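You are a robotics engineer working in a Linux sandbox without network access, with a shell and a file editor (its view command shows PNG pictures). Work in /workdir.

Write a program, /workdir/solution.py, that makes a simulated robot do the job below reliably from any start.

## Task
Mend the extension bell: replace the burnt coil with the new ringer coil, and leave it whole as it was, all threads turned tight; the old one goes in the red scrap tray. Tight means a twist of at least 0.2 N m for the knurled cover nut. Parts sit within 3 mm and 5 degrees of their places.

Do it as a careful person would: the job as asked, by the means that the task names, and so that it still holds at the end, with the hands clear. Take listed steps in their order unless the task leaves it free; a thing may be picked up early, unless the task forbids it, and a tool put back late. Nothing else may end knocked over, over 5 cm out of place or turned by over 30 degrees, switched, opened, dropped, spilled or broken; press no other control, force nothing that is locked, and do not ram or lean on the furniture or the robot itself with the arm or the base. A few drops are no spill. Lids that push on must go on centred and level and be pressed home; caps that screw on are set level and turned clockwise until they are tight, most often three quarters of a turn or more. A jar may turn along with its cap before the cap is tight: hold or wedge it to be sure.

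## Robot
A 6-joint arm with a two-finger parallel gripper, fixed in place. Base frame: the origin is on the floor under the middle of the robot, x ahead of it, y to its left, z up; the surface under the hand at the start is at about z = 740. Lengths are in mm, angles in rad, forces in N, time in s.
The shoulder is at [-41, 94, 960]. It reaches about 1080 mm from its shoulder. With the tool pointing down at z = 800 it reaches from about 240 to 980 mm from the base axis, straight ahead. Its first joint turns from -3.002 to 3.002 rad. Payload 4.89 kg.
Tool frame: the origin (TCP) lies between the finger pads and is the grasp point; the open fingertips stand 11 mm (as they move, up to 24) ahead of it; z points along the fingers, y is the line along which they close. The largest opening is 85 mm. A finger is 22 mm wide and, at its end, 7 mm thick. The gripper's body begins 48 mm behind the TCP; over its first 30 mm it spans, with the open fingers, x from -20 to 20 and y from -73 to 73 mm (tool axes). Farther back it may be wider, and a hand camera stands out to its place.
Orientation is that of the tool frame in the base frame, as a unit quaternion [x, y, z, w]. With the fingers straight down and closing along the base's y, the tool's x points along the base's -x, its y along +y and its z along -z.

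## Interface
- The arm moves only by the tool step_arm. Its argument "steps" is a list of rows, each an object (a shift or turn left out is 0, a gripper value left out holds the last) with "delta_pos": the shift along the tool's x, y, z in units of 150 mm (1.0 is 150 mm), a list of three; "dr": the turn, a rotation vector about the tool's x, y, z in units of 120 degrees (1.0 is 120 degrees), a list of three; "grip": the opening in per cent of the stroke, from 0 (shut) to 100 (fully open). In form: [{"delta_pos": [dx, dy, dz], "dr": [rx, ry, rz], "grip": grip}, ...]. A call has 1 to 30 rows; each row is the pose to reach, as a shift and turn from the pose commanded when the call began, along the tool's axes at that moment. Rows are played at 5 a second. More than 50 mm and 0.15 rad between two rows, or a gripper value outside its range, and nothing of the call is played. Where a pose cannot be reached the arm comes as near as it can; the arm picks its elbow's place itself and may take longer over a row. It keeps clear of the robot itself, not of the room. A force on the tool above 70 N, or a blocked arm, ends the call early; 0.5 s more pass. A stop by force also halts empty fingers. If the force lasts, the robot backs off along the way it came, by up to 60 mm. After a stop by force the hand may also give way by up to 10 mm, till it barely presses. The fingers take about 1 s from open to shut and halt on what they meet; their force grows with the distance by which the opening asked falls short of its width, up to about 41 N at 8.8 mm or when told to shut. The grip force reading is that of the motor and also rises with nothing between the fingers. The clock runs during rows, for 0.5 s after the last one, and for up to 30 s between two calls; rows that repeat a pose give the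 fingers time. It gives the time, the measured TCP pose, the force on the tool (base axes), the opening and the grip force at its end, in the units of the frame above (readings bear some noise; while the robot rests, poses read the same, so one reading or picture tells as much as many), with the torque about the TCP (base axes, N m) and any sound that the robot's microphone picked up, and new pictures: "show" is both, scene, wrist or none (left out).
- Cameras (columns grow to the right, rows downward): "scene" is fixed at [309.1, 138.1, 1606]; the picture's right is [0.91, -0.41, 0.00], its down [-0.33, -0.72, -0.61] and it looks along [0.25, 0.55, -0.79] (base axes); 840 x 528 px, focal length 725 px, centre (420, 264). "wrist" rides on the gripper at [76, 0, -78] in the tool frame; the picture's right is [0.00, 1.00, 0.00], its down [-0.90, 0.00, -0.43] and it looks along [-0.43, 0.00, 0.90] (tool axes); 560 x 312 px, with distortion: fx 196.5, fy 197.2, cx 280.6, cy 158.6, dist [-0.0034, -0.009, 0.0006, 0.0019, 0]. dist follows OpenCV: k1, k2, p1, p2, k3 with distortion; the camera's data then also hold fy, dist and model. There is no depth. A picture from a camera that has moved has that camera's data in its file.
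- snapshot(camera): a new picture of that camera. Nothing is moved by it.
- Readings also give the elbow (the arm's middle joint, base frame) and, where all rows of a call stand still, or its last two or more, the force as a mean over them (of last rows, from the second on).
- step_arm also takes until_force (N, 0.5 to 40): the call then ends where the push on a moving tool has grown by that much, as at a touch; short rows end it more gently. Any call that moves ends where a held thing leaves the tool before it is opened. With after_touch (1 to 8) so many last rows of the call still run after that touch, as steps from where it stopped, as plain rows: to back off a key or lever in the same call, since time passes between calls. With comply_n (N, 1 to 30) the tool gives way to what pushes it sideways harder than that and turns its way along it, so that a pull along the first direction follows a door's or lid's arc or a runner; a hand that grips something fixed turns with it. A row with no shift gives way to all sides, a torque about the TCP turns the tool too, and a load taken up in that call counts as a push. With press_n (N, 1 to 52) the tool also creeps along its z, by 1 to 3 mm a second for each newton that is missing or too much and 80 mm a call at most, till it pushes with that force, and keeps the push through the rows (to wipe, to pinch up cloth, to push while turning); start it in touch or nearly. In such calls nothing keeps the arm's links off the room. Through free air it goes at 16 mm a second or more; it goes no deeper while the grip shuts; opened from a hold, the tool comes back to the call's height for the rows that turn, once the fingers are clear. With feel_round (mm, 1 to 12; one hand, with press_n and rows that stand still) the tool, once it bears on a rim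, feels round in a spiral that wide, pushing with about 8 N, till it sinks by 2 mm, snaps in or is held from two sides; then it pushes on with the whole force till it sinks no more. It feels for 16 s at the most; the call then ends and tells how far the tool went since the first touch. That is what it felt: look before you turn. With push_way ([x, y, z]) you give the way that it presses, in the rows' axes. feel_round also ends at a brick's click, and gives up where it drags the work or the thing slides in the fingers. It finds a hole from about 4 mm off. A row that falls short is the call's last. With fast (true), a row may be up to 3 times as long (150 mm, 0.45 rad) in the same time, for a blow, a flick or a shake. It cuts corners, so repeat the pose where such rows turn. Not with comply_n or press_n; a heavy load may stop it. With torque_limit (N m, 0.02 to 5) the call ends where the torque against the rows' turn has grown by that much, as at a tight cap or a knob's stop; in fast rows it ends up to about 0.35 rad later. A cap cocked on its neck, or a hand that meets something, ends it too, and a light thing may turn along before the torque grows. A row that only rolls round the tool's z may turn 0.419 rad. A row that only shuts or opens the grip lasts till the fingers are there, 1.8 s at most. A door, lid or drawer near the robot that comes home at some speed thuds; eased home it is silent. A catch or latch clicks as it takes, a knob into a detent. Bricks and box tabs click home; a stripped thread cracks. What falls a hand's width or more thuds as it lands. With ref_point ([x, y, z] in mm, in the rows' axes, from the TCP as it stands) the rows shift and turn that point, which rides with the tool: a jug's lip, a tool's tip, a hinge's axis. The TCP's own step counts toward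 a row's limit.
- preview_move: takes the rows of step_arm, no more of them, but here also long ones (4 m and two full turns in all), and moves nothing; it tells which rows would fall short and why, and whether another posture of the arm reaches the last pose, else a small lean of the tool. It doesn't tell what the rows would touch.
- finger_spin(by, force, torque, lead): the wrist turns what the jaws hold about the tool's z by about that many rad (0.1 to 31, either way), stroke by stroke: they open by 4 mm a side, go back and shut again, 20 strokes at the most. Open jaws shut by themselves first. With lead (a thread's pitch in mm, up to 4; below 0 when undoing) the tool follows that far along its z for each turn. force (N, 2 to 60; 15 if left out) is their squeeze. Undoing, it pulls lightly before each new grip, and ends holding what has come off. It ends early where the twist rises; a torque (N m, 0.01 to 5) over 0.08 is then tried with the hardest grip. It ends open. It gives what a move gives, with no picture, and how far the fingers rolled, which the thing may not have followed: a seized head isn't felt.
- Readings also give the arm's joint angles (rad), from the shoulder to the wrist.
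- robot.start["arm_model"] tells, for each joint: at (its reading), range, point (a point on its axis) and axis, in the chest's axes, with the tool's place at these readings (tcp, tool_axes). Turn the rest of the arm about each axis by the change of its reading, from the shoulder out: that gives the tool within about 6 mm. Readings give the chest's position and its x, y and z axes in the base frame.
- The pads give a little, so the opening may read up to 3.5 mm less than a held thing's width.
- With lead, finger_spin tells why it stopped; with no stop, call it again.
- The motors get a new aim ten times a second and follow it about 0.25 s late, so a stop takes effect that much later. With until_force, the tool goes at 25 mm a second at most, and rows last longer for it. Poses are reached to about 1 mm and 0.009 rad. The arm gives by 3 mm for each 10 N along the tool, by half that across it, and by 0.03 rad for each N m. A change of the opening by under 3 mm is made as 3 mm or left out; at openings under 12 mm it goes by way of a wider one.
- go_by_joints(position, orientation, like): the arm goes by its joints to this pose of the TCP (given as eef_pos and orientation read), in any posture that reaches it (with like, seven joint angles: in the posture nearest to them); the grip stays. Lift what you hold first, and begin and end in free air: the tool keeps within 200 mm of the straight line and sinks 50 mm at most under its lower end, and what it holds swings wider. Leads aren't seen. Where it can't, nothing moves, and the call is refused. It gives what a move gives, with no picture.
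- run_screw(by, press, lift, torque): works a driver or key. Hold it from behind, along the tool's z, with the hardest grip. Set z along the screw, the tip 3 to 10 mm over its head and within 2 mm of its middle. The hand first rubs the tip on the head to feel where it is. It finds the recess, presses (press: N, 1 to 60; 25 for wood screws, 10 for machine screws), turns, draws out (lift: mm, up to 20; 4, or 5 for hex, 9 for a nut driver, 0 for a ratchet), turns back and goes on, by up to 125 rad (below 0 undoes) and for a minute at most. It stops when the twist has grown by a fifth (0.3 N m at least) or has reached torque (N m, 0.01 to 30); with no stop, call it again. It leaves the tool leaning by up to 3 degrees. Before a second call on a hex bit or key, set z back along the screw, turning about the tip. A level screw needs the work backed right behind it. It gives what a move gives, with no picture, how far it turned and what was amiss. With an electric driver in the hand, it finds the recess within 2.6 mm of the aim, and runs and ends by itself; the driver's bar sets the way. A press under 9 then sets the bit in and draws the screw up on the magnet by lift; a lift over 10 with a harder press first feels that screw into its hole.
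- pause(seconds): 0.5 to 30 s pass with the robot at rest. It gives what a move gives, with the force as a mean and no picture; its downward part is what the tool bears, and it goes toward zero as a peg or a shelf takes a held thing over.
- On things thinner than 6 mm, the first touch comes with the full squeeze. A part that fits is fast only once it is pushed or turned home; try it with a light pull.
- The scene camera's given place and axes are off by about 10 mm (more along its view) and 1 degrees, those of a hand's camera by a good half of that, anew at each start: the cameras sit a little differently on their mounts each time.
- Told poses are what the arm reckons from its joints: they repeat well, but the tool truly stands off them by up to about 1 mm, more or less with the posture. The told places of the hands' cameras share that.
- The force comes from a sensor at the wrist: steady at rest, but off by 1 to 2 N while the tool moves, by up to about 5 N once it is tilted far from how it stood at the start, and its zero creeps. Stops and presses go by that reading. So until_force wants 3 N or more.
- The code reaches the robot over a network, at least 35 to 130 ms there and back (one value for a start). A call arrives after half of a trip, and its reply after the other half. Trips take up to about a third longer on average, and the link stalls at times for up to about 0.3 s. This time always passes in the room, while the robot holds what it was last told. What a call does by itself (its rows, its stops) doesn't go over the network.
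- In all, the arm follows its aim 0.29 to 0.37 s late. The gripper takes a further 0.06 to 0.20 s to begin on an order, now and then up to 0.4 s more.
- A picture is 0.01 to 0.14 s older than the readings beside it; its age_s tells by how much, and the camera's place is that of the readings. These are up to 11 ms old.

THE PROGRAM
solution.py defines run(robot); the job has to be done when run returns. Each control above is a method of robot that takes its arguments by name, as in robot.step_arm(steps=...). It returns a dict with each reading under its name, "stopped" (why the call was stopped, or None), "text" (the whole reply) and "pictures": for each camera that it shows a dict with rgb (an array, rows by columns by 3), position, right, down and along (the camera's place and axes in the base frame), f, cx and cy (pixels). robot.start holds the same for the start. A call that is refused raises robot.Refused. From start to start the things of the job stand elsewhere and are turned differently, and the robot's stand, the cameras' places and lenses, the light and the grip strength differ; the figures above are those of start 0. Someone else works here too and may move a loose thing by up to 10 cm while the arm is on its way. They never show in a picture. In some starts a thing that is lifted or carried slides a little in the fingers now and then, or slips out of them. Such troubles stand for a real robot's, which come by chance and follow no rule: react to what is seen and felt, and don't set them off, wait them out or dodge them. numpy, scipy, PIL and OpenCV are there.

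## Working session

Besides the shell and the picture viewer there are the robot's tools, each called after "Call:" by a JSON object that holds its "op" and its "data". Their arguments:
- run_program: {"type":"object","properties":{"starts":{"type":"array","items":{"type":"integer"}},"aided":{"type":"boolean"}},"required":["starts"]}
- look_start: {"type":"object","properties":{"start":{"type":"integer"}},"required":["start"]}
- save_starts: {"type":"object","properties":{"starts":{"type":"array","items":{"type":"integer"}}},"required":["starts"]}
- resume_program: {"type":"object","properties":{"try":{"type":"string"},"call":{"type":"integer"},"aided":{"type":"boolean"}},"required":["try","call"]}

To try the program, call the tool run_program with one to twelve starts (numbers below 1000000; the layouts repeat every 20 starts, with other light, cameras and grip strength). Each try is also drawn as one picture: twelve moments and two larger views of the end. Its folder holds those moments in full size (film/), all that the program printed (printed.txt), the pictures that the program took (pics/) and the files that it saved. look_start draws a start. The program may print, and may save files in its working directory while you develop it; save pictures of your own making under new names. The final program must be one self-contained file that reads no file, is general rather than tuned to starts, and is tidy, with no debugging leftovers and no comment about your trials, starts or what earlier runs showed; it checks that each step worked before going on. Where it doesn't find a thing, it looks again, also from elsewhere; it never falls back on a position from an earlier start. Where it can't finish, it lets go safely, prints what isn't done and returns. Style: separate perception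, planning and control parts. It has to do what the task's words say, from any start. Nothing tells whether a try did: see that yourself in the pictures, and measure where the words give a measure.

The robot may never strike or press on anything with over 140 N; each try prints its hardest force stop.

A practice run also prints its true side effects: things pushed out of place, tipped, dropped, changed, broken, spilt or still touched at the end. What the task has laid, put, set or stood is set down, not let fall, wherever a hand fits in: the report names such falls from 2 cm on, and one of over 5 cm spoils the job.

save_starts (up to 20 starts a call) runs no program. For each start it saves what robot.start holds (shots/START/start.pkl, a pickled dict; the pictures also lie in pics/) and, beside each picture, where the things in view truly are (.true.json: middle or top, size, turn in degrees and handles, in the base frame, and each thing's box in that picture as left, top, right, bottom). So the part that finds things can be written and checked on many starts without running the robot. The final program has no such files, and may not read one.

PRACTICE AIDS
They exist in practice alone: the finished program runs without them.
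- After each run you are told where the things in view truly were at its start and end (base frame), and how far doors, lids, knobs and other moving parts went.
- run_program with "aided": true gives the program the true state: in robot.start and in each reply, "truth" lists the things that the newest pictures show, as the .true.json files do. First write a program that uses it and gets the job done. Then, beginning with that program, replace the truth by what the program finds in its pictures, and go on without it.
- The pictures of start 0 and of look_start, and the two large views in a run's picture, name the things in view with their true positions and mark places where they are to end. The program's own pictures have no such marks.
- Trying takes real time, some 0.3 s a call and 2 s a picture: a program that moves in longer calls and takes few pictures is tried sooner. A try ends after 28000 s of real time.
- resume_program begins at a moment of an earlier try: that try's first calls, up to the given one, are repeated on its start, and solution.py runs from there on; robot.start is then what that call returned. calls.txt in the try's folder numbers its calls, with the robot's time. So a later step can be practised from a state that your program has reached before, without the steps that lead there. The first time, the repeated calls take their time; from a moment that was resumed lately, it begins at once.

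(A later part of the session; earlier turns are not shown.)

```bash
cd /workdir && cat src/d_plan.py
```

```text
# ----------------------------------------------------------------------------------------------
# Planning
# ----------------------------------------------------------------------------------------------

class Site:
    """What is known of the table and the things on it, with maps in cells of 2 mm."""
    CELL, CELLS = 2.0, 700

    def __init__(self):
        self.bell = self.tray = None
        self.corner = np.zeros(2)
        self.bare = np.zeros((self.CELLS, self.CELLS), bool)
        self.foreign = np.zeros(self.bare.shape, np.float32)
        self.nut = Part("cover nut", NUT, STUD + 70 * Z, bite=13)
        self.cover = Part("coil cover", COVER, STUD + 37.5 * Z, bite=21)
        self.yoke = Part("yoke bar", YOKE, STUD + 52.5 * Z, bite=6.5)
        self.parts = [self.nut, self.cover, self.yoke]

    def seat_of(self, part):
        return self.bell @ make_pose(part.seat)

    def pose_of(self, part):
        return self.seat_of(part) if part.pose is None else part.pose

    def rise_of(self, part):
        """How far above its seat a part stands on its pins; None if it is not on them."""
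        offset = origin(self.pose_of(part)) - origin(self.seat_of(part))
        return offset[2] if np.linalg.norm(offset[:2]) < 3 and abs(offset[2]) < 10 else None

    def put(self, part, pose):
        """Notes where a part was seen. One that is squarely on its pins stands exactly over its seat."""
        part.pose, part.lost = pose, False
        rise, seat = self.rise_of(part), self.seat_of(part)
        aligned = part.shape.is_round or abs(pose[:3, 0] @ seat[:3, 1]) < math.sin(math.radians(4))
        if rise is not None and (part is self.nut or aligned and pose[2, 2] > 0.97):
            part.pose = shifted(seat, rise * Z) if rise > 2.5 else None

    def cells(self, points):
        return np.round((points[..., :2] - self.corner) / self.CELL).astype(np.int32).clip(0, self.CELLS - 1)

    def read(self, raster, points):
        cells = self.cells(points)
        return raster[cells[..., 1], cells[..., 0]]

    def footprint(self, points):
        mask = np.zeros(self.bare.shape, np.uint8)
        return cv2.fillConvexPoly(mask, cv2.convexHull(self.cells(points)), 1) > 0

    def widened(self, raster, margin):
        size = 2 * round(margin / self.CELL) + 1
        return cv2.dilate(np.float32(raster), cv2.getStructuringElement(cv2.MORPH_ELLIPSE, (size, size)))

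    def room(self, mask):
        """For each cell, the distance to the nearest one outside the mask."""
        return cv2.distanceTransform(np.uint8(mask), cv2.DIST_L2, 5) * self.CELL

    def survey(self, views):
        """Maps the bare table. Whatever is there besides the known things is taken to rise steeply
        from its border."""
        self.corner = origin(self.bell)[:2] - self.CELL * self.CELLS / 2
        steps = np.arange(self.CELLS) * self.CELL
        points = grid(steps + self.corner[0], steps + self.corner[1], (TABLE,)).reshape(self.CELLS, self.CELLS, 3)
        known = self.blocks() + ([] if self.tray is None else [place(self.tray, TRAY_RIM)])
        for view, block in itertools.product(views, known):
            view.hide(np.vstack([block, block * (1, 1, 0) + TABLE * Z]), 3)
        bare, taken = chart(views, points.transpose(1, 0, 2))
        bare |= self.widened(np.any([self.footprint(block) for block in known], axis=0), 25) > 0
        taken = self.room(self.widened(self.room(taken) > 5, 45)) > 40
        self.bare = (self.room(self.widened(bare, 5)) > 5) & ~taken
        self.foreign = np.float32(np.minimum(2 * self.room(taken) + 10, 280) * taken)

    def blocks(self, without=None):
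        """The bell and its parts, as points whose hull is filled up to their height."""
        parts = [part for part in self.parts if part is not without and not part.lost]
        return ([place(self.bell, block) for block in BELL_BLOCKS]
                + [place(self.pose_of(part), part.shape.corners) for part in parts])

    def heights(self, without=None):
        """Height above the table of the highest thing in each cell."""
        heights = self.foreign.copy()
        if self.bell is None:
            return heights
        if self.tray is not None:
            heights[self.footprint(place(self.tray, TRAY_RIM))] = TRAY_RIM[0, 2]
            heights[self.footprint(place(self.tray, TRAY_RIM * 0.88))] = TRAY_FLOOR
        for block in self.blocks(without):
            np.maximum(heights, block[:, 2].max() - TABLE, out=heights, where=self.footprint(block))
        return heights

    def open_table(self, reach):
        """Points of the table round the bell where nothing tall is known to stand."""
        points = square_about(origin(self.bell), reach, 4)
        return points[(self.read(self.foreign, points) < 90) & (self.read(self.heights() - self.foreign, points) < 5)]

    def supports(self, centre, reach, part):
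        """Points near the centre on which the part may have come to rest."""
        points = square_about(centre, reach, 5)
        heights = self.heights(part) * (self.foreign == 0)
        low, high = (self.read(raster, points) for raster in (-self.widened(-heights, 8), self.widened(heights, 8)))
        uneven = high - low > 8
        return np.vstack([points + low[:, None] * Z, points[uneven] + np.minimum(high, low + 16)[uneven, None] * Z])

    def support_under(self, pose, part):
        return TABLE + self.read(self.heights(part) * (self.foreign == 0), origin(pose))

    def veil(self, view, part):
        """Tells the view what the known things hide. Large foreign things and the cover's edges and
        slots are left out, as they look like steel parts."""
        view.ceiling[self.read(self.widened(self.foreign > 90, 48), view.table_points()) > 0] = TABLE + 24
        for block in self.blocks(part):
            top = block[block[:, 2] > block[:, 2].max() - 3]
            if len(top) > 2:
                view.roof(top)
        if part is self.yoke:
            for tip in PIN_TIPS:
                view.hide(place(self.bell, [tip, (*tip[:2], 57)]), 2)
        if part is not self.cover and not self.cover.lost:
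            corners = place(self.pose_of(self.cover), COVER.corners)
            view.clear[view.region(corners, 2) & ~view.region(corners[np.argsort(corners[:, 2])[4:]], -2)] = 0

    def plausibility(self, part, ruled_out):
        """A function that rates poses of the part: 0 where it would be afloat or inside something, and
        less than 1 on a pin's tip, among other things, or where it could not be taken before."""
        shape, heights = part.shape, self.heights(part) * (self.foreign == 0)
        solid = -self.widened(-heights, 6) * (part is not self.cover)
        props = self.widened(heights, max(shape.size) / 2)
        familiar = np.where(self.widened(self.bare, 15) > 0, 1, 0.8)
        others = [origin(self.pose_of(other)) for other in self.parts if other is not part and not other.lost]
        pins = place(self.bell, PIN_TIPS)

        def near(poses, points):
            return (np.linalg.norm(origin(poses)[:, None] - np.reshape(points, (-1, 3)), axis=-1) < 9).sum(1)

        def rate(poses):
            middle, bottom = origin(poses), lowest(shape, poses) - TABLE
            in_plate = np.all(np.abs(place(inverse(self.bell) @ poses, shape.corners)) < (86, 76, 8), axis=-1).any(1)
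            possible = ((bottom > -5) & (bottom < self.read(props, middle) + 9) & ~in_plate
                        & (middle[:, 2] - TABLE > self.read(solid, middle) + min(shape.size) / 2 - 4)
                        & (near(poses, others + ruled_out) == 0))
            off_pin = np.linalg.norm((middle[:, None] - pins)[..., :2], axis=-1).min(1)
            askew = shape.is_round & (off_pin < 13) & ((off_pin > 2.5) | (np.abs(poses[:, 2, 2]) < 0.93))
            return possible * self.read(familiar, middle) * 0.8 ** askew * 0.95 ** near(poses, part.doubted)

        return rate


class Kinematics:
    """The arm's joints, from the model that the robot gives of itself."""
    ELBOW, WRIST_BEND, ROLL = 2, 4, 5

    def __init__(self, start):
        model = start["arm_model"]
        self.moving = np.flatnonzero(np.any(model["axis"], axis=1))
        chest = make_pose(start["chest position"], np.transpose(start["chest axes"]))
        self.axes = unit(np.array(model["axis"])[self.moving] @ chest[:3, :3].T)
        self.points = place(chest, np.array(model["point"])[self.moving])
        self.home = chest @ make_pose(model["tcp"], Rotation.from_matrix(np.transpose(model["tool_axes"])).as_matrix())
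        self.rest = np.array(model["at"])[self.moving]
        self.limits = np.array(model["range"])[self.moving] + (0.12, -0.12)
        self.limits[self.ELBOW, 0] = 0.33
        self.limits[self.WRIST_BEND] = self.rest[self.WRIST_BEND] + np.array([-1.1, 1.1])

    def outward(self, point):
        """The level direction from the arm's foot to the point."""
        return unit((point - self.points[0]) * (1, 1, 0))

    def bearing(self, point):
        return math.atan2(*self.outward(point)[1::-1])

    def forward(self, joints):
        """The tool's pose, and each joint's point and axis."""
        motion, points, axes = np.eye(4), [], []
        for point, axis, rotation in zip(self.points, self.axes, turn(self.axes * (joints - self.rest)[:, None])):
            points.append(motion[:3, :3] @ point + motion[:3, 3])
            axes.append(motion[:3, :3] @ axis)
            motion = motion @ make_pose(point - rotation @ point, rotation)
        return motion @ self.home, np.array(points), np.array(axes)

    def solve(self, goal):
        """Joint angles, well within their ranges, that reach the goal in the usual posture, or None."""
        joints = self.rest.copy()
        slew = wrapped(self.bearing(origin(goal)) - self.bearing(origin(self.home)))
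        upright = make_pose(axes=swing(goal[:3, 2], -Z) @ goal[:3, :3])
        joints[0] += slew
        joints[self.ROLL] += slew - heading_of(upright) + heading_of(self.home)
        for _ in range(25):
            pose, points, axes = self.forward(joints)
            error = difference(pose, goal) * (1, 1, 1, 300, 300, 300)
            if np.linalg.norm(error) < 1:
                joints[self.ROLL] = wrapped(joints[self.ROLL])
                return joints if np.all((joints > self.limits[:, 0]) & (joints < self.limits[:, 1])) else None
            jacobian = np.hstack([np.cross(axes, origin(pose) - points), 300 * axes]).T
            step = np.linalg.solve(jacobian.T @ jacobian + 100 * np.eye(6), jacobian.T @ error)
            joints += step / max(1, np.abs(step).max() / 0.5)
            joints[self.ELBOW] = max(joints[self.ELBOW], 0.2)
        return None


@functools.lru_cache(maxsize=64)
def hand_points(*openings):
    """Points on the outside of the hand and its camera, in the tool frame."""
    points = [grid((-24, 0, 24), (-45, -15, 15, 45), (-46,)), grid((-36, 36), (-45, -15, 15, 45), (-64,)),
              grid((55, 80, 105), (-30, 0, 30), (-58,)), grid((112,), (-30, 0, 30), (-75, -110)),
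              *[circle(60, 16, -back * Z) for back in range(84, 190, 22)]]
    for opening, side in itertools.product(openings, (-1, 1)):
        tip, inner = fingertip(opening), opening / 2
        finger = [grid((-11, -4, 4, 11), (inner, inner + 7), (tip,)),
                  grid((-11, 0, 11), (inner, inner + 12), (tip - 18,)),
                  grid((-14, 0, 14), (inner, inner + 21), (tip - 39,)),
                  grid((-20, 0, 20), (inner + 33,), (tip - 58,))]
        points.append(np.vstack(finger) * (1, side, 1))
    return np.vstack(points)


def surface_points(shape):
    return np.vstack([shape.corners, shape.skin[:, 0], shape.edges[:, 0]])


def backed(tool, length):
    """The tool's pose drawn back along its fingers."""
    return shifted(tool, -length * tool[:3, 2])


@dataclass(eq=False)
class Grasp:
    in_hand: np.ndarray  # the part's pose in the tool frame
    up: np.ndarray       # the direction of its highest face, in the tool frame
    width: float
    opening: float
    cost: float
    square: bool         # straight from above, at its middle


def closing_directions(shape, pose):
    if not shape.is_round:
        axes = [axis for axis, size in zip(pose[:3, :3].T, shape.size) if size <= 80]
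    elif abs(pose[2, 2]) > 0.7:
        axes = list(circle(1, 24)[:12] @ pose[:3, :3].T)
    else:
        axes = [unit(np.cross(pose[:3, 2], Z)), pose[:3, 2]]
    return [side * axis for axis in axes for side in (-1, 1) if abs(axis[2]) < 0.7]


def grasps(part, pose, pitches):
    """Ways to take the part. A pitched hand takes it by the upper edge toward which it leans back."""
    shape = part.shape
    up = upward(shape, pose)
    for closing in closing_directions(shape, pose):
        if abs(closing @ up) > 0.5:
            continue
        along = np.cross(closing, up)
        across = shape.is_round or abs(closing @ pose[:3, 0]) < 0.5
        top, half_length, width = extent(shape, pose, up), extent(shape, pose, along), 2 * extent(shape, pose, closing)
        shallows = (0, 2.5, part.bite - 8) if min(part.bite, 2 * top) > 16 else (0, 2.5)
        for pitch, slide, shallow, gap in itertools.product(pitches, (0, -1, 1), shallows, (16, 7)):
            if pitch and shallow > 3:
                continue
            ahead = -math.cos(pitch) * up - math.sin(pitch) * along
            if pitch:
                # Only the pads' lower corners reach a flat thing.
                back = -11 * math.sin(pitch) if top < 10 else math.copysign(max(half_length - 14, 0), pitch)
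                depth = min(6, (top - 11 * abs(math.sin(pitch)) - 1.5) / math.cos(pitch))
                tips = max(top - 14, 0) * up + back * along + depth * ahead
            else:
                tips = (top - min(part.bite, 2 * top - 2.5)) * up
            tips = tips + slide * max(5, 0.4 * half_length) * along - shallow * ahead
            axes = np.column_stack([np.cross(closing, ahead), closing, ahead])
            tool = make_pose(origin(pose) + tips - fingertip(width) * ahead, axes)
            cost = pitch ** 2 + abs(slide) + 0.3 * math.sqrt(shallow) + 0.3 * (gap < 10) + 3 * (width > 70)
            square = across and not pitch and not slide and shallow < 3
            yield Grasp(inverse(tool) @ pose, up @ axes, width, min(width + gap, 85), cost, square)


def turns_to_upright(shape, up):
    """Quarter turns in the jaws that right a part whose own direction up points upward."""
    if shape is COVER:
        return 0 if up[2] > 0.7 else 1 if abs(up[0]) > 0.7 else 2
    if shape is NUT:
        return 0 if up[2] > 0.7 else 1 if up[2] > -0.7 else 2
    return 0 if abs(up[2]) > 0.7 else 1


def set_down_pose(shape, in_hand, up, heading, point):
    """The tool's pose that stands the held thing on the point, with its direction up upward."""
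    axes = pointing_down(heading) @ swing(up, -Z) @ in_hand[:3, :3]
    return make_pose(point + extent(shape, make_pose(axes=axes), Z) * Z, axes) @ inverse(in_hand)


def harmless_drop(shape):
    return 9 if shape in (NUT, YOKE) else 2


def can_set_down(shape, grasp, up):
    """Whether the hand keeps off a bare table when it stands the thing on it with that direction upward."""
    hand_depth = -(hand_points(round(grasp.width), round(grasp.opening)) @ up).min()
    return hand_depth + 1 + origin(grasp.in_hand) @ up - extent(shape, grasp.in_hand, up) < harmless_drop(shape)


class Planner:
    """Chooses viewpoints, grasps, places to set things down and the ways between them."""
    PITCHES = tuple(np.radians([0, 12, -12, 24, -24, 35, -35, 45, -45, 55, -55]))
    MOST_LEAN = math.radians(57)

    def __init__(self, site, kinematics):
        self.site, self.kinematics = site, kinematics

    def terrain(self, without, margin):
        return self.site.widened(self.site.heights(without), margin)

    def clearance(self, terrain, poses, points):
        points = place(poses, points)
        return (points[..., 2] - TABLE - self.site.read(terrain, points)).min(-1)

    def posture(self, terrain, tool):
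        """Joint angles for the pose, if it is in reach with the wrist clear of the terrain."""
        joints = self.kinematics.solve(tool)
        if joints is None:
            return None
        wrist = np.vstack([circle(45, 6, point - 65 * Z) for point in self.kinematics.forward(joints)[1][3:5]])
        return joints if self.clearance(terrain, np.eye(4), wrist) > 5 else None

    def workable(self, terrain, tool, rise=45):
        """Whether the tool can come to the pose along its fingers, and from that high."""
        back = backed(tool, 45)
        poses = tool, back, shifted(back, (rise + 45 * tool[2, 2] + 40 * math.hypot(*tool[:2, 2])) * Z)
        return all(self.posture(terrain, pose) is not None for pose in poses)

    def roll_at(self, tool):
        """How far the last joint is from the middle of its range when the tool points down like this."""
        return abs(wrapped(self.kinematics.bearing(origin(tool)) + math.pi - 0.15 - heading_of(tool)))

    def viewpoint(self, target, roll, height, offset=(0, 0), without=None):
        """A pose, as near as may be over the target, from which to look at it; None if there is none."""
        terrain, hand = self.terrain(without, 15), hand_points(85)
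        axes = pointing_down(self.kinematics.bearing(target) + math.pi + roll)
        over = np.array([*target[:2], TABLE + height]) + axes[:, :2] @ offset
        for back, rise in sorted(itertools.product(range(0, 260, 20), range(0, 100, 20)), key=sum):
            tool = make_pose(over - back * self.kinematics.outward(target) + rise * Z, axes)
            if self.clearance(terrain, tool, hand) > 20 and self.posture(terrain, tool) is not None:
                return tool
        return None

    def route(self, start, joints, goal, points, without, margin):
        """Poses from above the start to above the goal that keep the points just clear of the terrain."""
        final = self.kinematics.solve(goal)
        lean = Rotation.from_matrix(swing(start[:3, 2], goal[:3, 2])).as_rotvec()
        roll = heading_of(make_pose(axes=(turn(lean) @ start[:3, :3]).T @ goal[:3, :3]))
        if final is not None:
            change = final - joints
            roll += 2 * math.pi * round((change[Kinematics.ROLL] - change[0] - roll) / (2 * math.pi))
        count = math.ceil(max(distance(start, goal) / 22, (np.linalg.norm(lean) + abs(roll)) / 0.13, 1))
        share = np.linspace(0, 1, count + 1)[:, None]
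        poses = make_pose(origin(start) + share * (origin(goal) - origin(start)),
                          turn(share * lean) @ start[:3, :3] @ turn(share * roll * Z))
        needed = poses[:, 2, 3] + margin - self.clearance(self.terrain(without, 12), poses, points)
        needed = np.maximum(ndimage.maximum_filter1d(needed, 3), poses[:, 2, 3])
        steps = np.arange(count + 1)
        poses[:, 2, 3] = (needed - 20 * np.abs(steps[:, None] - steps)).max(1)
        return poses

    def clear_grasps(self, part, pose, pitches):
        """The grasps whose hand keeps off the other things, with the tool's pose for each. A grasp costs
        more if it is cramped, if the camera cannot see the part, or if it has failed before."""
        tight, snug, wide = (self.terrain(part, margin) for margin in (2, 6, 20))
        sight = np.linspace(20 * Z, (76, 0, -100), 12)[2:-3]
        for grasp in grasps(part, pose, pitches):
            tool, hand = pose @ inverse(grasp.in_hand), hand_points(round(grasp.width), round(grasp.opening))
            if tool[2, 2] < -math.cos(self.MOST_LEAN) and self.clearance(tight, tool, hand) > 0.8:
                grasp.cost += (1.5 * (self.clearance(snug, tool, hand) < 0.8)
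                               + 0.25 * (self.clearance(wide, tool, hand) < 0.8)
                               + 0.5 * (self.clearance(tight, tool, sight) < 0)
                               + 4 * sum(np.abs((old - tool) * (40, 40, 40, 1)).max() < 8 for old in part.failed))
                yield grasp, tool

    def square_grasp(self, part, pose=None, upright=True):
        """The best grasp from straight above, of an upright part if that is asked; None if there is none."""
        pose = self.site.pose_of(part) if pose is None else pose
        if upright and turns_to_upright(part.shape, pose[2, :3]):
            return None
        options = [(grasp, tool) for grasp, tool in self.clear_grasps(part, pose, (0,)) if grasp.square]
        options.sort(key=lambda option: option[0].cost + 0.1 * self.roll_at(option[1]))
        terrain = self.terrain(part, 2)
        return next((grasp for grasp, tool in options if self.workable(terrain, tool)), None)

    def free_spots(self, part, near, room):
        """Points of bare table near a place that have about that much room round them, the best first."""
        site = self.site
        points = square_about(origin(site.bell), 450, 10)
        free = site.read(site.room(site.bare & (site.heights(part) == 0)), points)
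        inland = site.read(site.room(ndimage.binary_fill_holes(site.bare)), points)
        radius = np.linalg.norm((points - self.kinematics.points[0])[:, :2], axis=1)
        past_gongs = place(inverse(site.bell), points)[:, 1] + 20
        cost = (np.linalg.norm((points - near)[:, :2], axis=1) + 6 * (room - free).clip(0) + 2 * (110 - inland).clip(0)
                + 0.5 * past_gongs.clip(0) + 4 * (radius - 790).clip(0) + 2 * (380 - radius).clip(0))
        cost[free < max(part.shape.size) / 2 + 12] = np.inf
        for _ in range(6):
            if np.isfinite(cost.min()):
                best = points[cost.argmin()]
                yield best
                cost[np.linalg.norm(points - best, axis=1) < 50] = np.inf

    def set_downs(self, part, in_hand, up, opening, points, heading):
        """Workable tool poses that stand the held part on one of the points, turned as little as may be
        from the heading. Where the fingers would meet the table first, the part stays a little above it."""
        terrain = self.terrain(part, 5)
        hand = hand_points(round(2 * extent(part.shape, in_hand, Y)), round(opening))
        for point, change in itertools.product(points, sorted(np.radians(np.arange(-150, 181, 30)), key=abs)):
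            tool = set_down_pose(part.shape, in_hand, up, heading + change, point)
            short = max(0, 1 - self.clearance(terrain, tool, hand))
            if short < harmless_drop(part.shape) and self.workable(terrain, tool):
                yield shifted(tool, short * Z)

    def regrasps(self, part, pose):
        """Grasps with the direction to turn upward, those first that bring the part nearest to upright.
        A yoke on its edge is only tipped past its balance."""
        options, now = [], turns_to_upright(part.shape, pose[2, :3])
        turns = turn([0 * Y, math.pi / 2 * Y, -math.pi / 2 * Y] + [0.84 * X, -0.84 * X] * (part.shape is YOKE))
        for grasp, tool in self.clear_grasps(part, pose, self.PITCHES):
            for up in turns @ grasp.up:
                lean = math.acos(np.clip(-up[2], -1, 1))
                left = turns_to_upright(part.shape, up @ grasp.in_hand[:3, :3])
                if lean < 1.17 and left <= now and grasp.cost < 4.5 and can_set_down(part.shape, grasp, up):
                    cost = 6 * left + grasp.cost + lean ** 2 + 0.02 * self.roll_at(tool)
                    options.append((cost, left, grasp, tool, up))
        return [option[1:] for option in sorted(options, key=lambda option: option[0])]

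    def can_go_on(self, part, pose, terrain):
        """Whether a part set down like this can be taken for fitting, or be turned further."""
        left = turns_to_upright(part.shape, pose[2, :3])
        if not left:
            return self.square_grasp(part, pose) is not None
        better = [tool for after, _, tool, _ in self.regrasps(part, pose) if after < left]
        return any(self.workable(terrain, tool) for tool in better[:16])

    def regrasp(self, part):
        """A grasp, the tool's pose that then sets the part down where and how it is easier to take, and
        the direction in the tool frame that then points up. None if there is no such grasp."""
        pose, terrain = self.site.pose_of(part), self.terrain(part, 2)
        spots = list(self.free_spots(part, origin(pose), 115))[:3]
        tried = set()
        for _, grasp, tool, up in self.regrasps(part, pose):
            key = tuple(np.round(np.concatenate([tool[:3, 1:3].ravel(), up]), 1))
            if key not in tried and self.workable(terrain, tool):
                for goal in self.set_downs(part, grasp.in_hand, up, grasp.opening, spots, heading_of(tool)):
                    if self.can_go_on(part, at_rest(part.shape, goal @ grasp.in_hand, TABLE), terrain):
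                        return grasp, goal, up
            tried.add(key)
        return None

    def drags(self, part):
        """Level shifts that would bring the part into the open, the most promising first."""
        site, pose = self.site, self.site.pose_of(part)
        heights, points = site.heights(part), place(pose, surface_points(part.shape))
        room = site.room((heights < points[:, 2].min() - TABLE + 4) & (site.bare | (heights > 0)))

        def cost(shift):
            moved = points + np.linspace(0, 1, 8)[:, None, None] * shift
            overlap = (site.read(heights, moved) > moved[..., 2] - TABLE + 4).mean(1)
            return 300 * overlap.mean() + 0.1 * np.linalg.norm(shift) - site.read(room, moved[-1]).clip(0, 30).mean()

        return sorted(np.vstack([circle(length, 16) for length in (20, 35, 50)]), key=cost)[:16]

    def dragging(self, part):
        """The tool's pose that has the shut fingertips on the part's top, and the shift to drag it by."""
        pose, terrain, hand = self.site.pose_of(part), self.terrain(part, 2), hand_points(0)
        top = origin(pose) + (extent(part.shape, pose, Z) + fingertip(0)) * Z
        tools = sorted((make_pose(top, pointing_down(heading)) for heading in np.radians(np.arange(0, 360, 30))),
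                       key=self.roll_at)
        for shift, tool in itertools.product(self.drags(part), tools):
            way = shifted(tool, np.outer(np.linspace(0, 1, 8), shift))
            if self.clearance(terrain, way, hand).min() > 0 and self.workable(terrain, tool):
                return tool, shift
        raise Trouble(f"there is no way to take the {part.name} where it lies")

    def fitting_pose(self, part, in_hand, heading):
        """The tool's pose that has the held part on its seat."""
        axes = levelled(part.shape, make_pose(axes=pointing_down(heading) @ in_hand[:3, :3]))[:3, :3]
        return make_pose(origin(self.site.seat_of(part)), axes) @ inverse(in_hand)

    def fitting_turn(self, part, in_hand):
        """0 or pi: the tool's heading relative to the bell's. The parts go back the way round they
        were; over a coil, the camera stays above the plate."""
        if part.shape is COIL:
            first = math.pi * (part.seat[0] > 0)
        elif part.shape is NUT:
            over = make_pose(origin(self.site.bell), pointing_down(heading_of(self.site.bell)))
            first = math.pi * (self.roll_at(over) > math.pi / 2)
        else:
            first = math.pi * (in_hand[0, 0] < 0)
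        terrain = self.terrain(part, 2)
        for half_turn in (first, math.pi - first):
            if self.workable(terrain, self.fitting_pose(part, in_hand, heading_of(self.site.bell) + half_turn), 70):
                return half_turn
        raise Trouble("the bell is out of reach")
```

```bash
cd /workdir && sed -n 1,370p src/e_control.py
```

```text
# ----------------------------------------------------------------------------------------------
# Control
# ----------------------------------------------------------------------------------------------

class Slipped(Trouble):
    """The held thing has left the fingers."""


class Arm:
    """Moves the tool to poses in the base frame, and watches the grip on what it holds."""

    def __init__(self, robot, kinematics):
        self.robot, self.moving = robot, kinematics.moving
        self.held_width = None
        self._read(robot.start)
        self.aim = self.pose

    def _read(self, reply):
        self.pose = make_pose(reply["eef_pos"], Rotation.from_quat(reply["orientation"]).as_matrix())
        self.joints = np.array(reply["joint angles"])[self.moving]
        self.opening = reply["gripper_width"]
        self.force, self.torque = np.array(reply["force"]), np.array(reply["ft_torque"])

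    @property
    def roll(self):
        return self.joints[Kinematics.ROLL]

    def _row(self, pose, opening):
        change = difference(np.eye(4), inverse(self.aim) @ pose)
        row = {"delta_pos": (change[:3] / 150).tolist(), "dr": (change[3:] / math.radians(120)).tolist()}
        return row if opening is None else {**row, "grip": min(100.0, opening / 0.85)}

    def play(self, poses, opening=None, **options):
        """Runs through the poses, one a row. Returns whether a stop that was asked for ended the move."""
        for first in range(0, len(poses), 30):
            batch = poses[first:first + 30]
            reply = self.robot.step_arm(steps=[self._row(pose, opening) for pose in batch], **options)
            self._read(reply)
            error = difference(batch[-1], self.pose)
            arrived = not reply["stopped"] and np.linalg.norm(error[:3]) < 6 and np.linalg.norm(error[3:]) < 0.06
            # Rows are relative, so in free air the aim is kept from drifting off the measured pose.
            drift = 0.25 * error * (np.linalg.norm(self.force) < 2.5)
            self.aim = nudged(batch[-1], drift) if arrived and "press_n" not in options else self.pose
            if self.held_width and (self.opening < self.held_width - 4 or "left the tool" in (reply["stopped"] or "")):
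                self.held_width = None
                raise Slipped("it slipped out of the fingers")
            if reply["stopped"] and options:
                return True
            if not arrived and "press_n" not in options:
                raise Trouble("the arm did not get there")
        return False

    def _line(self, goal, step):
        change = difference(self.aim, goal)
        count = math.ceil(max(np.linalg.norm(change[:3]) / step, np.linalg.norm(change[3:]) / 0.13, 1))
        return list(nudged(self.aim, np.arange(1, count + 1)[:, None] / count * change))

    def move(self, goal, opening=None):
        self.play(self._line(goal, 25) + [goal], opening)

    def feel(self, goal, force=4.0):
        """Moves slowly toward the goal. Returns whether it met something on the way."""
        start, way = self.aim, difference(self.aim, goal)
        if not self.play(self._line(goal, 3), until_force=force):
            return False
        share = (origin(self.pose) - origin(start)) @ way[:3] / (way[:3] @ way[:3] + 1e-6)
        self.aim = nudged(start, np.clip(share, 0, 1) * way)
        return True

    def feel_for_hole(self):
        self.play([self.aim] * 3, press_n=8, feel_round=3, push_way=(-self.aim[2, :3]).tolist())

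    def spin(self, to, advance=0.0, step=0.4, **options):
        """Rolls the tool until the last joint stands at an angle, and advances it along its axis."""
        angle, start = to - self.roll, self.aim
        count = max(1, math.ceil(abs(angle) / step))
        share = np.arange(1, count + 1)[:, None] / count
        poses = start @ make_pose(share * advance * Z, turn(share * angle * Z))
        per_call = int(3.0 / step)
        return any(self.play(list(poses[i:i + per_call]), **options) for i in range(0, count, per_call))

    def grip(self, width):
        """Shuts the fingers hard. Returns whether they hold something of that width."""
        self.play([self.aim], 0)
        self.held_width = self.opening if -3.5 < self.opening - width < 2.5 else None
        return self.held_width is not None

    def open(self, opening):
        self.held_width = None
        self.play([self.aim], opening)

    def picture(self, camera):
        return self.robot.snapshot(camera=camera)["pictures"][camera]


class Hand:
    """The arm with what it carries, moving clear of the things on the table."""

    def __init__(self, arm, site, planner):
        self.arm, self.site, self.planner = arm, site, planner
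        self.part = self.in_hand = self.as_taken = self.up = self.release_opening = None

    def points(self, opening=None):
        points = hand_points(self.arm.opening, opening or self.arm.opening)
        if self.part:
            points = np.vstack([points, place(self.in_hand, surface_points(self.part.shape))])
        return points

    def above(self, tool, margin=8.0):
        """The pose raised until the hand and its load are clear to move sideways."""
        clearance = self.planner.clearance(self.planner.terrain(self.part, 12), tool, self.points())
        return shifted(tool, max(0, margin - clearance) * Z)

    def travel(self, goal, opening=None):
        arm = self.arm
        poses = self.planner.route(arm.aim, arm.joints, goal, self.points(opening), self.part, 7.5 if self.part else 15)
        if distance(poses[0], arm.aim) > 2:
            arm.move(poses[0])
        arm.play(list(poses[1:]) + [poses[-1]], opening)
        if distance(poses[-1], goal) > 0.5:
            arm.move(goal)

    def hold(self, part, pose, grasp):
        """Notes that the fingers have shut on the part, which lay at that pose."""
        self.part, self.up, self.release_opening = part, grasp.up, grasp.opening
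        part.doubted = part.failed = ()
        self.in_hand = self.as_taken = inverse(self.arm.pose) @ pose
        self.in_hand[1, 3] = 0

    def let_go(self):
        """Notes where the part was when it left the fingers."""
        part, self.part = self.part, None
        part.pose = self.arm.pose @ self.in_hand
        return part


class Scout:
    """Takes the camera to where it can see a thing, and keeps the site up to date."""

    def __init__(self, hand):
        self.hand, self.arm, self.site, self.planner = hand, hand.arm, hand.site, hand.planner
        self.mount = Mount()

    def _hide_fingers(self, view, tool, opening):
        for block in finger_blocks(opening):
            view.hide(place(tool, block))
        return view

    def look(self):
        return self._hide_fingers(View(self.arm.picture("wrist"), self.mount), self.arm.pose, self.arm.opening)

    def look_from(self, target, stations):
        """Views of the target from stations: roll, height and offset in the tool's x and y."""
        views = []
        for roll, height, offset in stations:
            viewpoint = self.planner.viewpoint(target, roll, height, offset, self.hand.part)
            if viewpoint is not None:
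                self.hand.travel(viewpoint, None if self.hand.part else 85)
                views.append(self.look())
                self._hide_load(views[-1])
        return views

    def look_round(self, target, height, offset=0):
        rolls = sorted((-2.0, 0.0, 2.0), key=lambda roll: roll * self.arm.roll)
        return self.look_from(target, [(roll, height, (offset, 0)) for roll in rolls])

    def _hide_load(self, view):
        if self.hand.part:
            view.hide(place(self.arm.pose @ self.hand.in_hand, self.hand.part.shape.corners), 4)

    def _places_about(self, centre):
        """The centre, then places ever farther round it that are over the table."""
        places = np.vstack([circle(170, 6, centre), circle(330, 10, centre)])
        on_table = self.site.read(self.site.widened(self.site.bare, 40), places) > 0
        return [centre] + list(places[on_table])

    def _bell_hints(self):
        """Places where the bell may stand: as seen from afar, then all along the table."""
        if self.site.bell is not None:
            yield origin(self.site.bell)
        views = [View(self.arm.picture("scene"), Mount()), self.look()]
        sightings = [seek_pattern(BELL_PATTERN, [view], (500, 0), 1000) for view in views]
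        for pose, mark in sorted(sightings, key=lambda sighting: -sighting[1]):
            if mark > 0.4:
                yield origin(pose)
        for bearing in (0, 0.45, 0.9, 1.35, -0.45, -0.9, -1.35):
            yield np.array([650 * math.cos(bearing), 650 * math.sin(bearing), TABLE])

    def _sight_bell(self, height):
        for hint in self._bell_hints():
            views = self.look_from(hint, [(0.0, height, (0, 0))])
            if views:
                pose, mark = seek_pattern(BELL_PATTERN, views, hint, 300)
                if mark > 0.6:
                    return pose, views
        raise GiveUp("the bell was not found")

    def survey(self):
        """Finds the bell, calibrates the camera on it and maps the table. Returns the views."""
        for _ in range(3):
            self.mount.error = np.eye(4)
            bell, wide = self._sight_bell(240)
            self.site.bell, centre = bell, origin(bell)
            wide += self.look_from(centre, [(-1.05, 240, (0, 0))])
            close = self.look_from(centre, [(roll, 135, (-25, side)) for roll in (-2.1, 0, 2.1) for side in (-45, 45)])
            wide += self.look_from(centre, [(1.05, 240, (0, 0))])
            self.site.bell = calibrate(seek_pattern(BELL_PATTERN, wide + close, centre, 40)[0], wide + close)
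            if all(outline_support(self.site.bell, [view]) >= 12 for view in wide + close):
                self.site.survey(wide + close)
                return wide + close
        raise GiveUp("the bell could not be measured")

    def track_bell(self, views):
        """Corrects the bell's pose from views of it. Returns whether it is still about where it was."""
        bell = refine(PLATE, self.site.bell, views, np.array([2, 2, 1e-3, 1e-5, 1e-5, 0.015]), reaches=(7, 4, 2, 2))
        if outline_support(bell, views) < 20:
            return False
        self.site.bell = bell
        return True

    def find_bell_again(self):
        bell, views = self._sight_bell(200)
        self.site.bell = bell
        if not self.track_bell(views + self.look_round(origin(bell), 150)):
            raise Trouble("the bell could not be measured")

    def sight_tray(self, views, centre, reach):
        """Notes the tray's pose, if the views show it near the centre. Returns whether they do."""
        pose, mark = seek_pattern(TRAY_PATTERN, views, centre, reach) if views else (None, 0)
        if mark > 0.75:
            self.site.tray = pose
        return mark > 0.75

    def find_tray(self, views=()):
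        centre = origin(self.site.bell if self.site.tray is None else self.site.tray)
        if not self.sight_tray(views, centre, 500) and not any(
                self.sight_tray(self.look_round(spot, 220), spot, 300) for spot in self._places_about(centre)):
            raise GiveUp("the scrap tray was not found")

    def find_new_coil(self, views):
        """The new coil as a part; it is still lost if the views do not show it."""
        pose, mark = seek_standing(COIL, views, self.site.open_table(500))
        coil = Part("new coil", COIL, STUD + 32 * Z, bite=20, pose=self.site.bell, lost=True)
        if mark > RECOGNISED:
            coil.pose, coil.lost = pose, False
        self.site.parts.append(coil)
        return coil

    def tell_coils_apart(self):
        """Finds out which of the two fitted coils is the burnt one, and returns it as a part."""
        views = self.look_round(origin(self.site.bell @ make_pose(STUD)), 115)
        if not self.track_bell(views):
            self.find_bell_again()
            raise Trouble("the bell has been moved")
        seats = np.array([STUD + side * CORE_SPACING * X + 32 * Z for side in (-1, 1)])
        burnt, sound = (score(shape, self.site.bell @ make_pose(seats), views) for shape in (BURNT_COIL, COIL))
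        side = int(np.argmax(burnt - sound))
        if burnt[side] < max(sound[side], 0.4) or sound[1 - side] < burnt[1 - side]:
            raise Trouble("no burnt coil is to be seen")
        coil = Part("burnt coil", BURNT_COIL, seats[side], bite=20)
        self.site.parts += [coil, Part("sound coil", COIL, seats[1 - side], bite=20)]
        return coil

    def _seek(self, part, views, centre, reach, ruled_out=()):
        site = self.site
        for view in views:
            site.veil(view, part)
        guesses = [shifted(site.seat_of(part), rise * Z) for rise in range(0, 32, 4)] + [site.pose_of(part)]
        plausibility = site.plausibility(part, list(ruled_out))
        return seek(part.shape, views, site.supports(centre, reach, part), guesses, plausibility)

    def _look_closely(self, part, pose, far_views):
        """The pose and the score of a part that seemed to lie at this pose."""
        site, last = self.site, self.site.pose_of(part)
        part.pose, part.lost = pose, False
        try:
            views = self.look_round(origin(pose), pose[2, 3] - TABLE + 80, 30) or far_views
        finally:
            part.pose, part.lost = last, True
        pose, mark = self._seek(part, views, origin(pose), 25)
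        pose = settled(part.shape, pose, views, site.support_under(pose, part))
        pose = right_way_up(part.shape, pose, views + far_views)
        return pose if pose[:3, 0] @ last[:3, 0] > 0 else half_turned(pose), mark

    def hunt(self, part):
        """Searches for a lost part, however it lies, and makes sure of it from close by. The longer
        the search has gone on, the less clear a sighting will do."""
        examined, best, best_mark = [], None, 0.0
        for count, spot in enumerate(self._places_about(origin(self.site.pose_of(part)))):
            views = self.look_round(spot, 155)
            if distance(make_pose(spot), self.site.bell) < 130 and not self.track_bell(views):
                self.find_bell_again()
            for _ in range(3 if views else 0):
                seeming, mark = self._seek(part, views, spot, 170, examined)
                if mark < max(RECOGNISED - 0.12, best_mark - 0.15):
                    break
                examined.append(origin(seeming))
                pose, mark = self._look_closely(part, seeming, views)
                if mark > best_mark:
                    best, best_mark = pose, mark
                if mark > RECOGNISED + 0.15:
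                    break
            if best_mark > RECOGNISED + 0.08 - 0.02 * count:
                break
        if best_mark < RECOGNISED - 0.1:
            raise GiveUp(f"the {part.name} was not found")
        self.site.put(part, best)

    def _look_at(self, part):
        """A view for checking on the part."""
        view = self.look()
        if self.site.rise_of(part) is None:
            self.site.veil(view, part)
        return view

    def confirm(self, part):
        """The part's pose as seen from here. Raises Trouble if it is not where it should be."""
        view, on_pins = self._look_at(part), self.site.rise_of(part) is not None
        if on_pins:
            self.track_bell([view])
        expected = self.site.pose_of(part)
        if is_hidden(part.shape, expected, view):
            return expected
        (pose, mark), (off, off_mark) = (locate(part.shape, expected, [view], leeway) for leeway in (SEATED, RESTING))
        if off_mark > mark + 0.08 or on_pins and off_mark > mark and distance(off, expected) < distance(pose, expected):
            pose, mark = off, off_mark
        if mark < RECOGNISED - (0.1 if view.pose[2, 2] < -0.7 else 0.2) or on_pins and distance(pose, expected) > 3.5:
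            raise Trouble(f"the {part.name} is not where it was")
        if not on_pins and mark > RECOGNISED - 0.05:
            part.pose = pose
        return self.site.pose_of(part)

    def between_fingers(self, part, expected):
        """Whether the part may still be at that pose, now that the fingers are round it."""
        view = self._look_at(part)
        return is_hidden(part.shape, expected, view) or locate(part.shape, expected, [view], SEATED)[1] > 0.3

    def check_load(self):
        """Measures how the part sits in the fingers. Returns the view with the part left out."""
        hand, view, tool = self.hand, self.look(), self.arm.pose
        (pose, mark), (slid, slid_mark) = (locate(hand.part.shape, tool @ hand.as_taken, [view], leeway, tool[:3, :3])
                                           for leeway in (HELD, SLID))
        if slid_mark > mark + 0.08:
            pose, mark = slid, slid_mark
        if mark > RECOGNISED - 0.05:
            hand.in_hand = inverse(tool) @ pose
        self._hide_load(view)
        return view


class Fitter:
    """Takes, sets down, fits and screws the parts, and checks each of these."""
    PITCH = 1.0          # of the stud's thread
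    FREE_RISE = 6.0      # how far above its seat the nut leaves the thread
    ROLL_LIMIT = 2.85
    TIGHT, WELL_TIGHT = 0.24, 0.33

    def __init__(self, hand, scout):
        self.hand, self.scout = hand, scout
        self.arm, self.site, self.planner = hand.arm, hand.site, hand.planner

    def take(self, part, upright=True):
        """Gets the part into the fingers from straight above, moving or righting it first if need be."""
        for _ in range(6):
            if part.lost:
                self.scout.hunt(part)
            try:
                if self._take_or_improve(part, upright):
                    return
            except Slipped:
```

```bash
cd /workdir && sed -n 371,720p src/e_control.py
```

```text
                raise
            except Trouble:
                if not self.hand.part:
                    part.lost = True
                    part.doubted += (origin(self.site.pose_of(part)),)
                raise
        raise Trouble(f"the {part.name} could not be righted")

    def _take_or_improve(self, part, upright):
        """Takes the part and returns True, or else leaves it lying better than before."""
        rise = self.site.rise_of(part)
        stubborn = rise is None and len(part.failed) > 1
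        grasp = None if stubborn else self.planner.square_grasp(part, upright=upright)
        if grasp is not None:
            self._grasp(part, grasp)
            if part is self.site.nut and rise is not None:
                self._unscrew(rise)
            self._lift()
            return True
        plan = None if stubborn else self.planner.regrasp(part)
        if plan is None:
            self._drag(part)
        else:
            grasp, goal, up = plan
            self._grasp(part, grasp)
            self._lift()
            self.hand.up = up
            self._set_down(goal)
            # It may have rolled or toppled since.
            part.lost = abs(part.pose[2, 2]) < 0.7 or abs(goal[2, 1]) > 0.1
        return False

    def _drag(self, part):
        """Draws a part that cannot be taken into the open, under the shut fingertips."""
        arm = self.arm
        part.failed = ()
        tool, shift = self.planner.dragging(part)
        self.hand.travel(backed(tool, 15), 0)
        part.lost = True
        touched = arm.feel(shifted(tool, -extent(part.shape, part.pose, Z) * Z))
        if touched:
            arm.move(shifted(arm.aim, -1.2 * Z))
            arm.feel(shifted(arm.aim, shift), 8)
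        arm.move(backed(arm.aim, 40))
        if not touched:
            raise Trouble(f"the {part.name} is not where it was")

    def _grasp(self, part, grasp):
        arm, hand = self.arm, self.hand
        hand.travel(backed(self.site.pose_of(part) @ inverse(grasp.in_hand), 45), grasp.opening)
        pose = self.scout.confirm(part)
        tool = pose @ inverse(grasp.in_hand)
        arm.move(backed(tool, 34))
        try:
            if arm.feel(tool, 5):
                if distance(arm.pose, tool) > 2.5:
                    raise Trouble(f"the fingers met something on their way to the {part.name}")
                arm.move(backed(arm.pose, 1.5))
            if not self.scout.between_fingers(part, pose):
                raise Trouble(f"the {part.name} has been moved")
            if not arm.grip(grasp.width):
                raise Trouble(f"the fingers missed the {part.name}")
        except Trouble:
            part.failed += (tool,)
            arm.open(grasp.opening)
            arm.move(backed(arm.aim, 45))
            raise
        hand.hold(part, pose, grasp)

    def _lift(self):
        start = self.arm.aim
        if self.arm.feel(self.hand.above(shifted(start, 6 * Z)), 12):
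            self.arm.feel(start)
            self._release().lost = True
            raise Trouble("the part is caught")

    def _release(self):
        part = self.hand.let_go()
        self.arm.open(self.hand.release_opening)
        self.arm.move(backed(self.arm.aim, 45))
        return part

    def _set_down(self, goal, support=0.0):
        """Lowers the held part until it bears, or as far as the fingers allow, and lets go of it."""
        arm, hand = self.arm, self.hand
        hovers = lowest(hand.part.shape, goal @ hand.in_hand) > TABLE + support + 1.5
        hand.travel(hand.above(shifted(goal, 14 * Z)))
        bears = arm.feel(goal if hovers else shifted(goal, -8 * Z))
        if not (bears or hovers) or arm.pose[2, 3] > goal[2, 3] + 10:
            arm.move(hand.above(shifted(arm.aim, 15 * Z)))
            raise Trouble(f"the {hand.part.name} does not bear where it should")
        part = self._release()
        part.pose = at_rest(part.shape, part.pose, TABLE + support)

    def _set_down_on(self, points, support=0.0):
        hand = self.hand
        goal = next(self.planner.set_downs(hand.part, hand.in_hand, hand.up, hand.release_opening,
                                           [point + support * Z for point in points], heading_of(self.arm.aim)), None)
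        if goal is None:
            raise Trouble(f"there is no place for the {hand.part.name}")
        self._set_down(goal, support)

    def park(self):
        """Sets what is held on the bare table close by."""
        part = self.hand.part
        self._set_down_on(self.planner.free_spots(part, origin(self.arm.pose), max(part.shape.size) / 2 + 32))

    def take_off(self, part):
        self.take(part)
        self.park()

    def in_tray(self, part):
        middle = place(inverse(self.site.tray), [origin(self.site.pose_of(part))])[0]
        return bool(np.all(np.abs(middle) < (48, 38, 24)))

    def scrap(self, part):
        site, hand = self.site, self.hand
        if part.lost:
            self.scout.hunt(part)
            if self.in_tray(part) and self.planner.square_grasp(part, upright=False) is None:
                return
        self.take(part, upright=False)
        for _ in range(3):
            middle = origin(site.tray)
            hand.travel(hand.above(set_down_pose(part.shape, hand.in_hand, hand.up, self._easy_heading(middle), middle)))
            if self.scout.sight_tray([self.scout.check_load()], middle, 30):
                break
            self.scout.find_tray()
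        self._set_down_on([origin(site.tray)], TRAY_FLOOR)
        part.lost = True
        self.scout.confirm(part)
        part.lost = False
        if not self.in_tray(part):
            raise Trouble(f"the {part.name} is not in the tray")

    def _easy_heading(self, point):
        """The tool's heading, or the nearest one that leaves the last joint well within its range."""
        middle = self.planner.kinematics.bearing(point) + math.pi
        return middle + np.clip(wrapped(heading_of(self.arm.aim) - middle), -1.5, 1.5)

    def _lower_onto_pins(self, seated, rise):
        """Lowers the held part until it stands that far above its seat. Returns whether it got there."""
        arm, site = self.arm, self.site

        def offset():
            return origin(arm.pose @ self.hand.in_hand) - origin(site.seat_of(self.hand.part))

        goal, slack = shifted(seated, (rise - 5) * Z), 3 if rise else 4.5
        arm.move(self.hand.above(seated, 5))
        arm.feel(goal)
        for _ in range(2):
            if offset()[2] < rise + slack:
                break
            arm.feel_for_hole()
            arm.feel(shifted(arm.aim, (goal[2, 3] - arm.aim[2, 3]) * Z))
            if offset()[2] < rise + slack:
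                site.bell = shifted(site.bell, offset() * (1, 1, 0))  # feeling round may drag the bell
        return offset()[2] < rise + slack

    def _insert(self, part, rise=0.0):
        """Takes the held part over its pins, lines it up by sight and lowers it onto them."""
        hand = self.hand
        half_turn = self.planner.fitting_turn(part, hand.in_hand)

        def seated():
            return self.planner.fitting_pose(part, hand.in_hand, heading_of(self.site.bell) + half_turn)

        for _ in range(3):
            hand.travel(hand.above(seated()))
            if not self.scout.track_bell([self.scout.check_load()]):
                self.scout.find_bell_again()
                hand.travel(hand.above(seated()))
            if abs(hand.in_hand[0, 3]) > 10 or abs(hand.in_hand[2, 2]) < math.cos(0.25):
                raise Trouble(f"the {part.name} sits badly in the fingers")
            if self._lower_onto_pins(seated(), rise):
                return
            self._lift()
        raise Trouble(f"the {part.name} does not go on")

    def _check_seated(self, part, views):
        """The part counts as fitted if the views show it on its seat, and else as lost."""
        self.scout.track_bell(views)
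        seat = self.site.seat_of(part)
        pose, mark = locate(part.shape, seat, views, SEATED if len(views) < 2 else (2, 2, 2, *SEATED[3:]))
        change = difference(seat, pose)
        part.pose = None
        if mark < RECOGNISED or np.linalg.norm(change[:3]) > 2.5 or abs(change[5]) > math.radians(4):
            part.lost = True
            raise Trouble(f"the {part.name} does not sit right")

    def fit(self, part):
        if part.lost:
            self.scout.hunt(part)
        if part.pose is not None:
            self.take(part)
            self._insert(part)
            self._release()
            self._check_seated(part, [self.scout.look()])

    def _regrip(self, roll, rise):
        """Lets go of the nut, rolls the hand to an angle of its last joint and takes hold again,
        for a nut that stands that far above its seat. Returns the twist that the free hand reads."""
        arm, nut = self.arm, self.site.nut
        height = rise + NUT.size[2] / 2 - nut.bite + fingertip(NUT.size[0])
        arm.open(self.hand.release_opening)
        arm.move(make_pose(origin(self.site.seat_of(nut)) + height * Z, swing(arm.aim[:3, 2], -Z) @ arm.aim[:3, :3]))
        arm.spin(roll)
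        idle = arm.torque[2]
        if not arm.grip(NUT.size[0]):
            raise Slipped("the fingers missed the nut")
        return idle

    def _comes_up(self):
        """Whether what is held follows a light pull."""
        start, height = self.arm.aim, self.arm.pose[2, 3]
        self.arm.move(shifted(start, 3 * Z))
        if self.arm.pose[2, 3] > height + 1.5:
            return True
        self.arm.move(start)
        return False

    def _unscrew(self, rise):
        """Turns the held nut, which stands that far above its seat, until it is free of the thread."""
        for _ in range(16):
            turns = (self.arm.roll + self.ROLL_LIMIT) / (2 * math.pi)
            lead = np.clip(self.FREE_RISE + 0.7 - rise, 0, turns * self.PITCH)
            self.arm.spin(-self.ROLL_LIMIT, -lead)
            rise += lead
            if rise > self.FREE_RISE - 0.5 and self._comes_up():
                return
            self._regrip(self.ROLL_LIMIT, rise)
        self._release().lost = True
        raise Trouble("the nut does not come off")

    def _tighten(self):
        """Turns the nut on in small steps. Returns the greatest twist that it bore."""
        idle, twist = self._regrip(min(self.arm.roll, 1.5), 0.0), 0.0
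        for _ in range(9):
            self.arm.spin(self.arm.roll + 0.1, step=0.05)
            twist = max(twist, self.arm.torque[2] - idle)
            if twist > self.WELL_TIGHT:
                break
        return twist

    def screw_on(self, nut):
        arm = self.arm
        self.take(nut)
        self._insert(nut, self.FREE_RISE)
        lead = self.ROLL_LIMIT / math.pi * self.PITCH
        twist = 0.0
        for stroke in range(14):
            self._regrip(-self.ROLL_LIMIT, max(self.FREE_RISE - stroke * lead, lead))
            arm.move(shifted(arm.aim, -1.0 * Z))
            if arm.spin(self.ROLL_LIMIT, lead, step=0.2, torque_limit=0.12):
                twist = self._tighten()
                if twist > self.TIGHT:
                    break
        self._release()
        self._check_seated(nut, self.scout.look_round(origin(self.site.seat_of(nut)), 135))
        if twist <= self.TIGHT:
            nut.lost = True
            raise Trouble("the nut does not get tight")
        print(f"The nut is tight at {twist:.2f} N m.")

    def recover(self):
        """After a trouble: the hand is empty and clear of the things."""
        if self.hand.part and self.arm.held_width is None:
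            self.hand.let_go().lost = True
        if self.hand.part:
            self.park()
        elif distance(self.hand.above(self.arm.aim), self.arm.aim) > 1:
            self.arm.move(backed(self.arm.aim, 30))

    def withdraw(self):
        """Leaves the hand empty, high above the table."""
        for _ in range(3):
            try:
                if self.hand.part:
                    self.recover()
                break
            except Trouble as trouble:
                print(f"Setting down: {trouble}.")
        if self.hand.part:
            self.arm.feel(shifted(self.arm.aim, (TABLE - self.arm.aim[2, 3]) * Z))
            self._release()
        viewpoint = self.planner.viewpoint(origin(self.arm.aim), 0.0, 230)
        if viewpoint is not None:
            self.hand.travel(viewpoint, 85)


# ----------------------------------------------------------------------------------------------
# The job
# ----------------------------------------------------------------------------------------------

def persevere(fitter, step, *arguments):
    """Carries out a step, with a fresh start after each trouble."""
    for attempt in range(12):
        try:
            if attempt:
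                fitter.recover()
            return step(*arguments)
        except Trouble as trouble:
            print(f"Trouble: {trouble}.")
    raise GiveUp("a step failed time after time")


def mend(site, scout, fitter):
    """Does the job, and yields after each of STAGES."""
    views = persevere(fitter, scout.survey)
    persevere(fitter, scout.find_tray, views)
    new_coil = scout.find_new_coil(views)
    if new_coil.lost:
        persevere(fitter, scout.hunt, new_coil)
    site.survey(views)
    yield
    for part in (site.nut, site.cover, site.yoke):
        persevere(fitter, fitter.take_off, part)
        yield
    burnt_coil = persevere(fitter, scout.tell_coils_apart)
    persevere(fitter, fitter.scrap, burnt_coil)
    yield
    new_coil.seat = burnt_coil.seat
    for part in (new_coil, site.yoke, site.cover):
        persevere(fitter, fitter.fit, part)
        yield
    persevere(fitter, fitter.screw_on, site.nut)
    yield


STAGES = ("find the things", "take off the nut", "take off the cover", "take off the yoke", "scrap the burnt coil",
          "fit the new coil", "fit the yoke", "fit the cover", "screw the nut tight")


def run(robot):
    site, kinematics = Site(), Kinematics(robot.start)
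    hand = Hand(Arm(robot, kinematics), site, Planner(site, kinematics))
    scout = Scout(hand)
    fitter = Fitter(hand, scout)
    done = 0
    try:
        for _ in mend(site, scout, fitter):
            done += 1
        print("The bell is mended.")
    except (GiveUp, robot.Refused) as reason:
        print(f"Stopped: {reason}. Not done: {', '.join(STAGES[done:])}.")
    try:
        fitter.withdraw()
    except (Trouble, robot.Refused) as trouble:
        print(f"The hand could not be withdrawn: {trouble}.")
```

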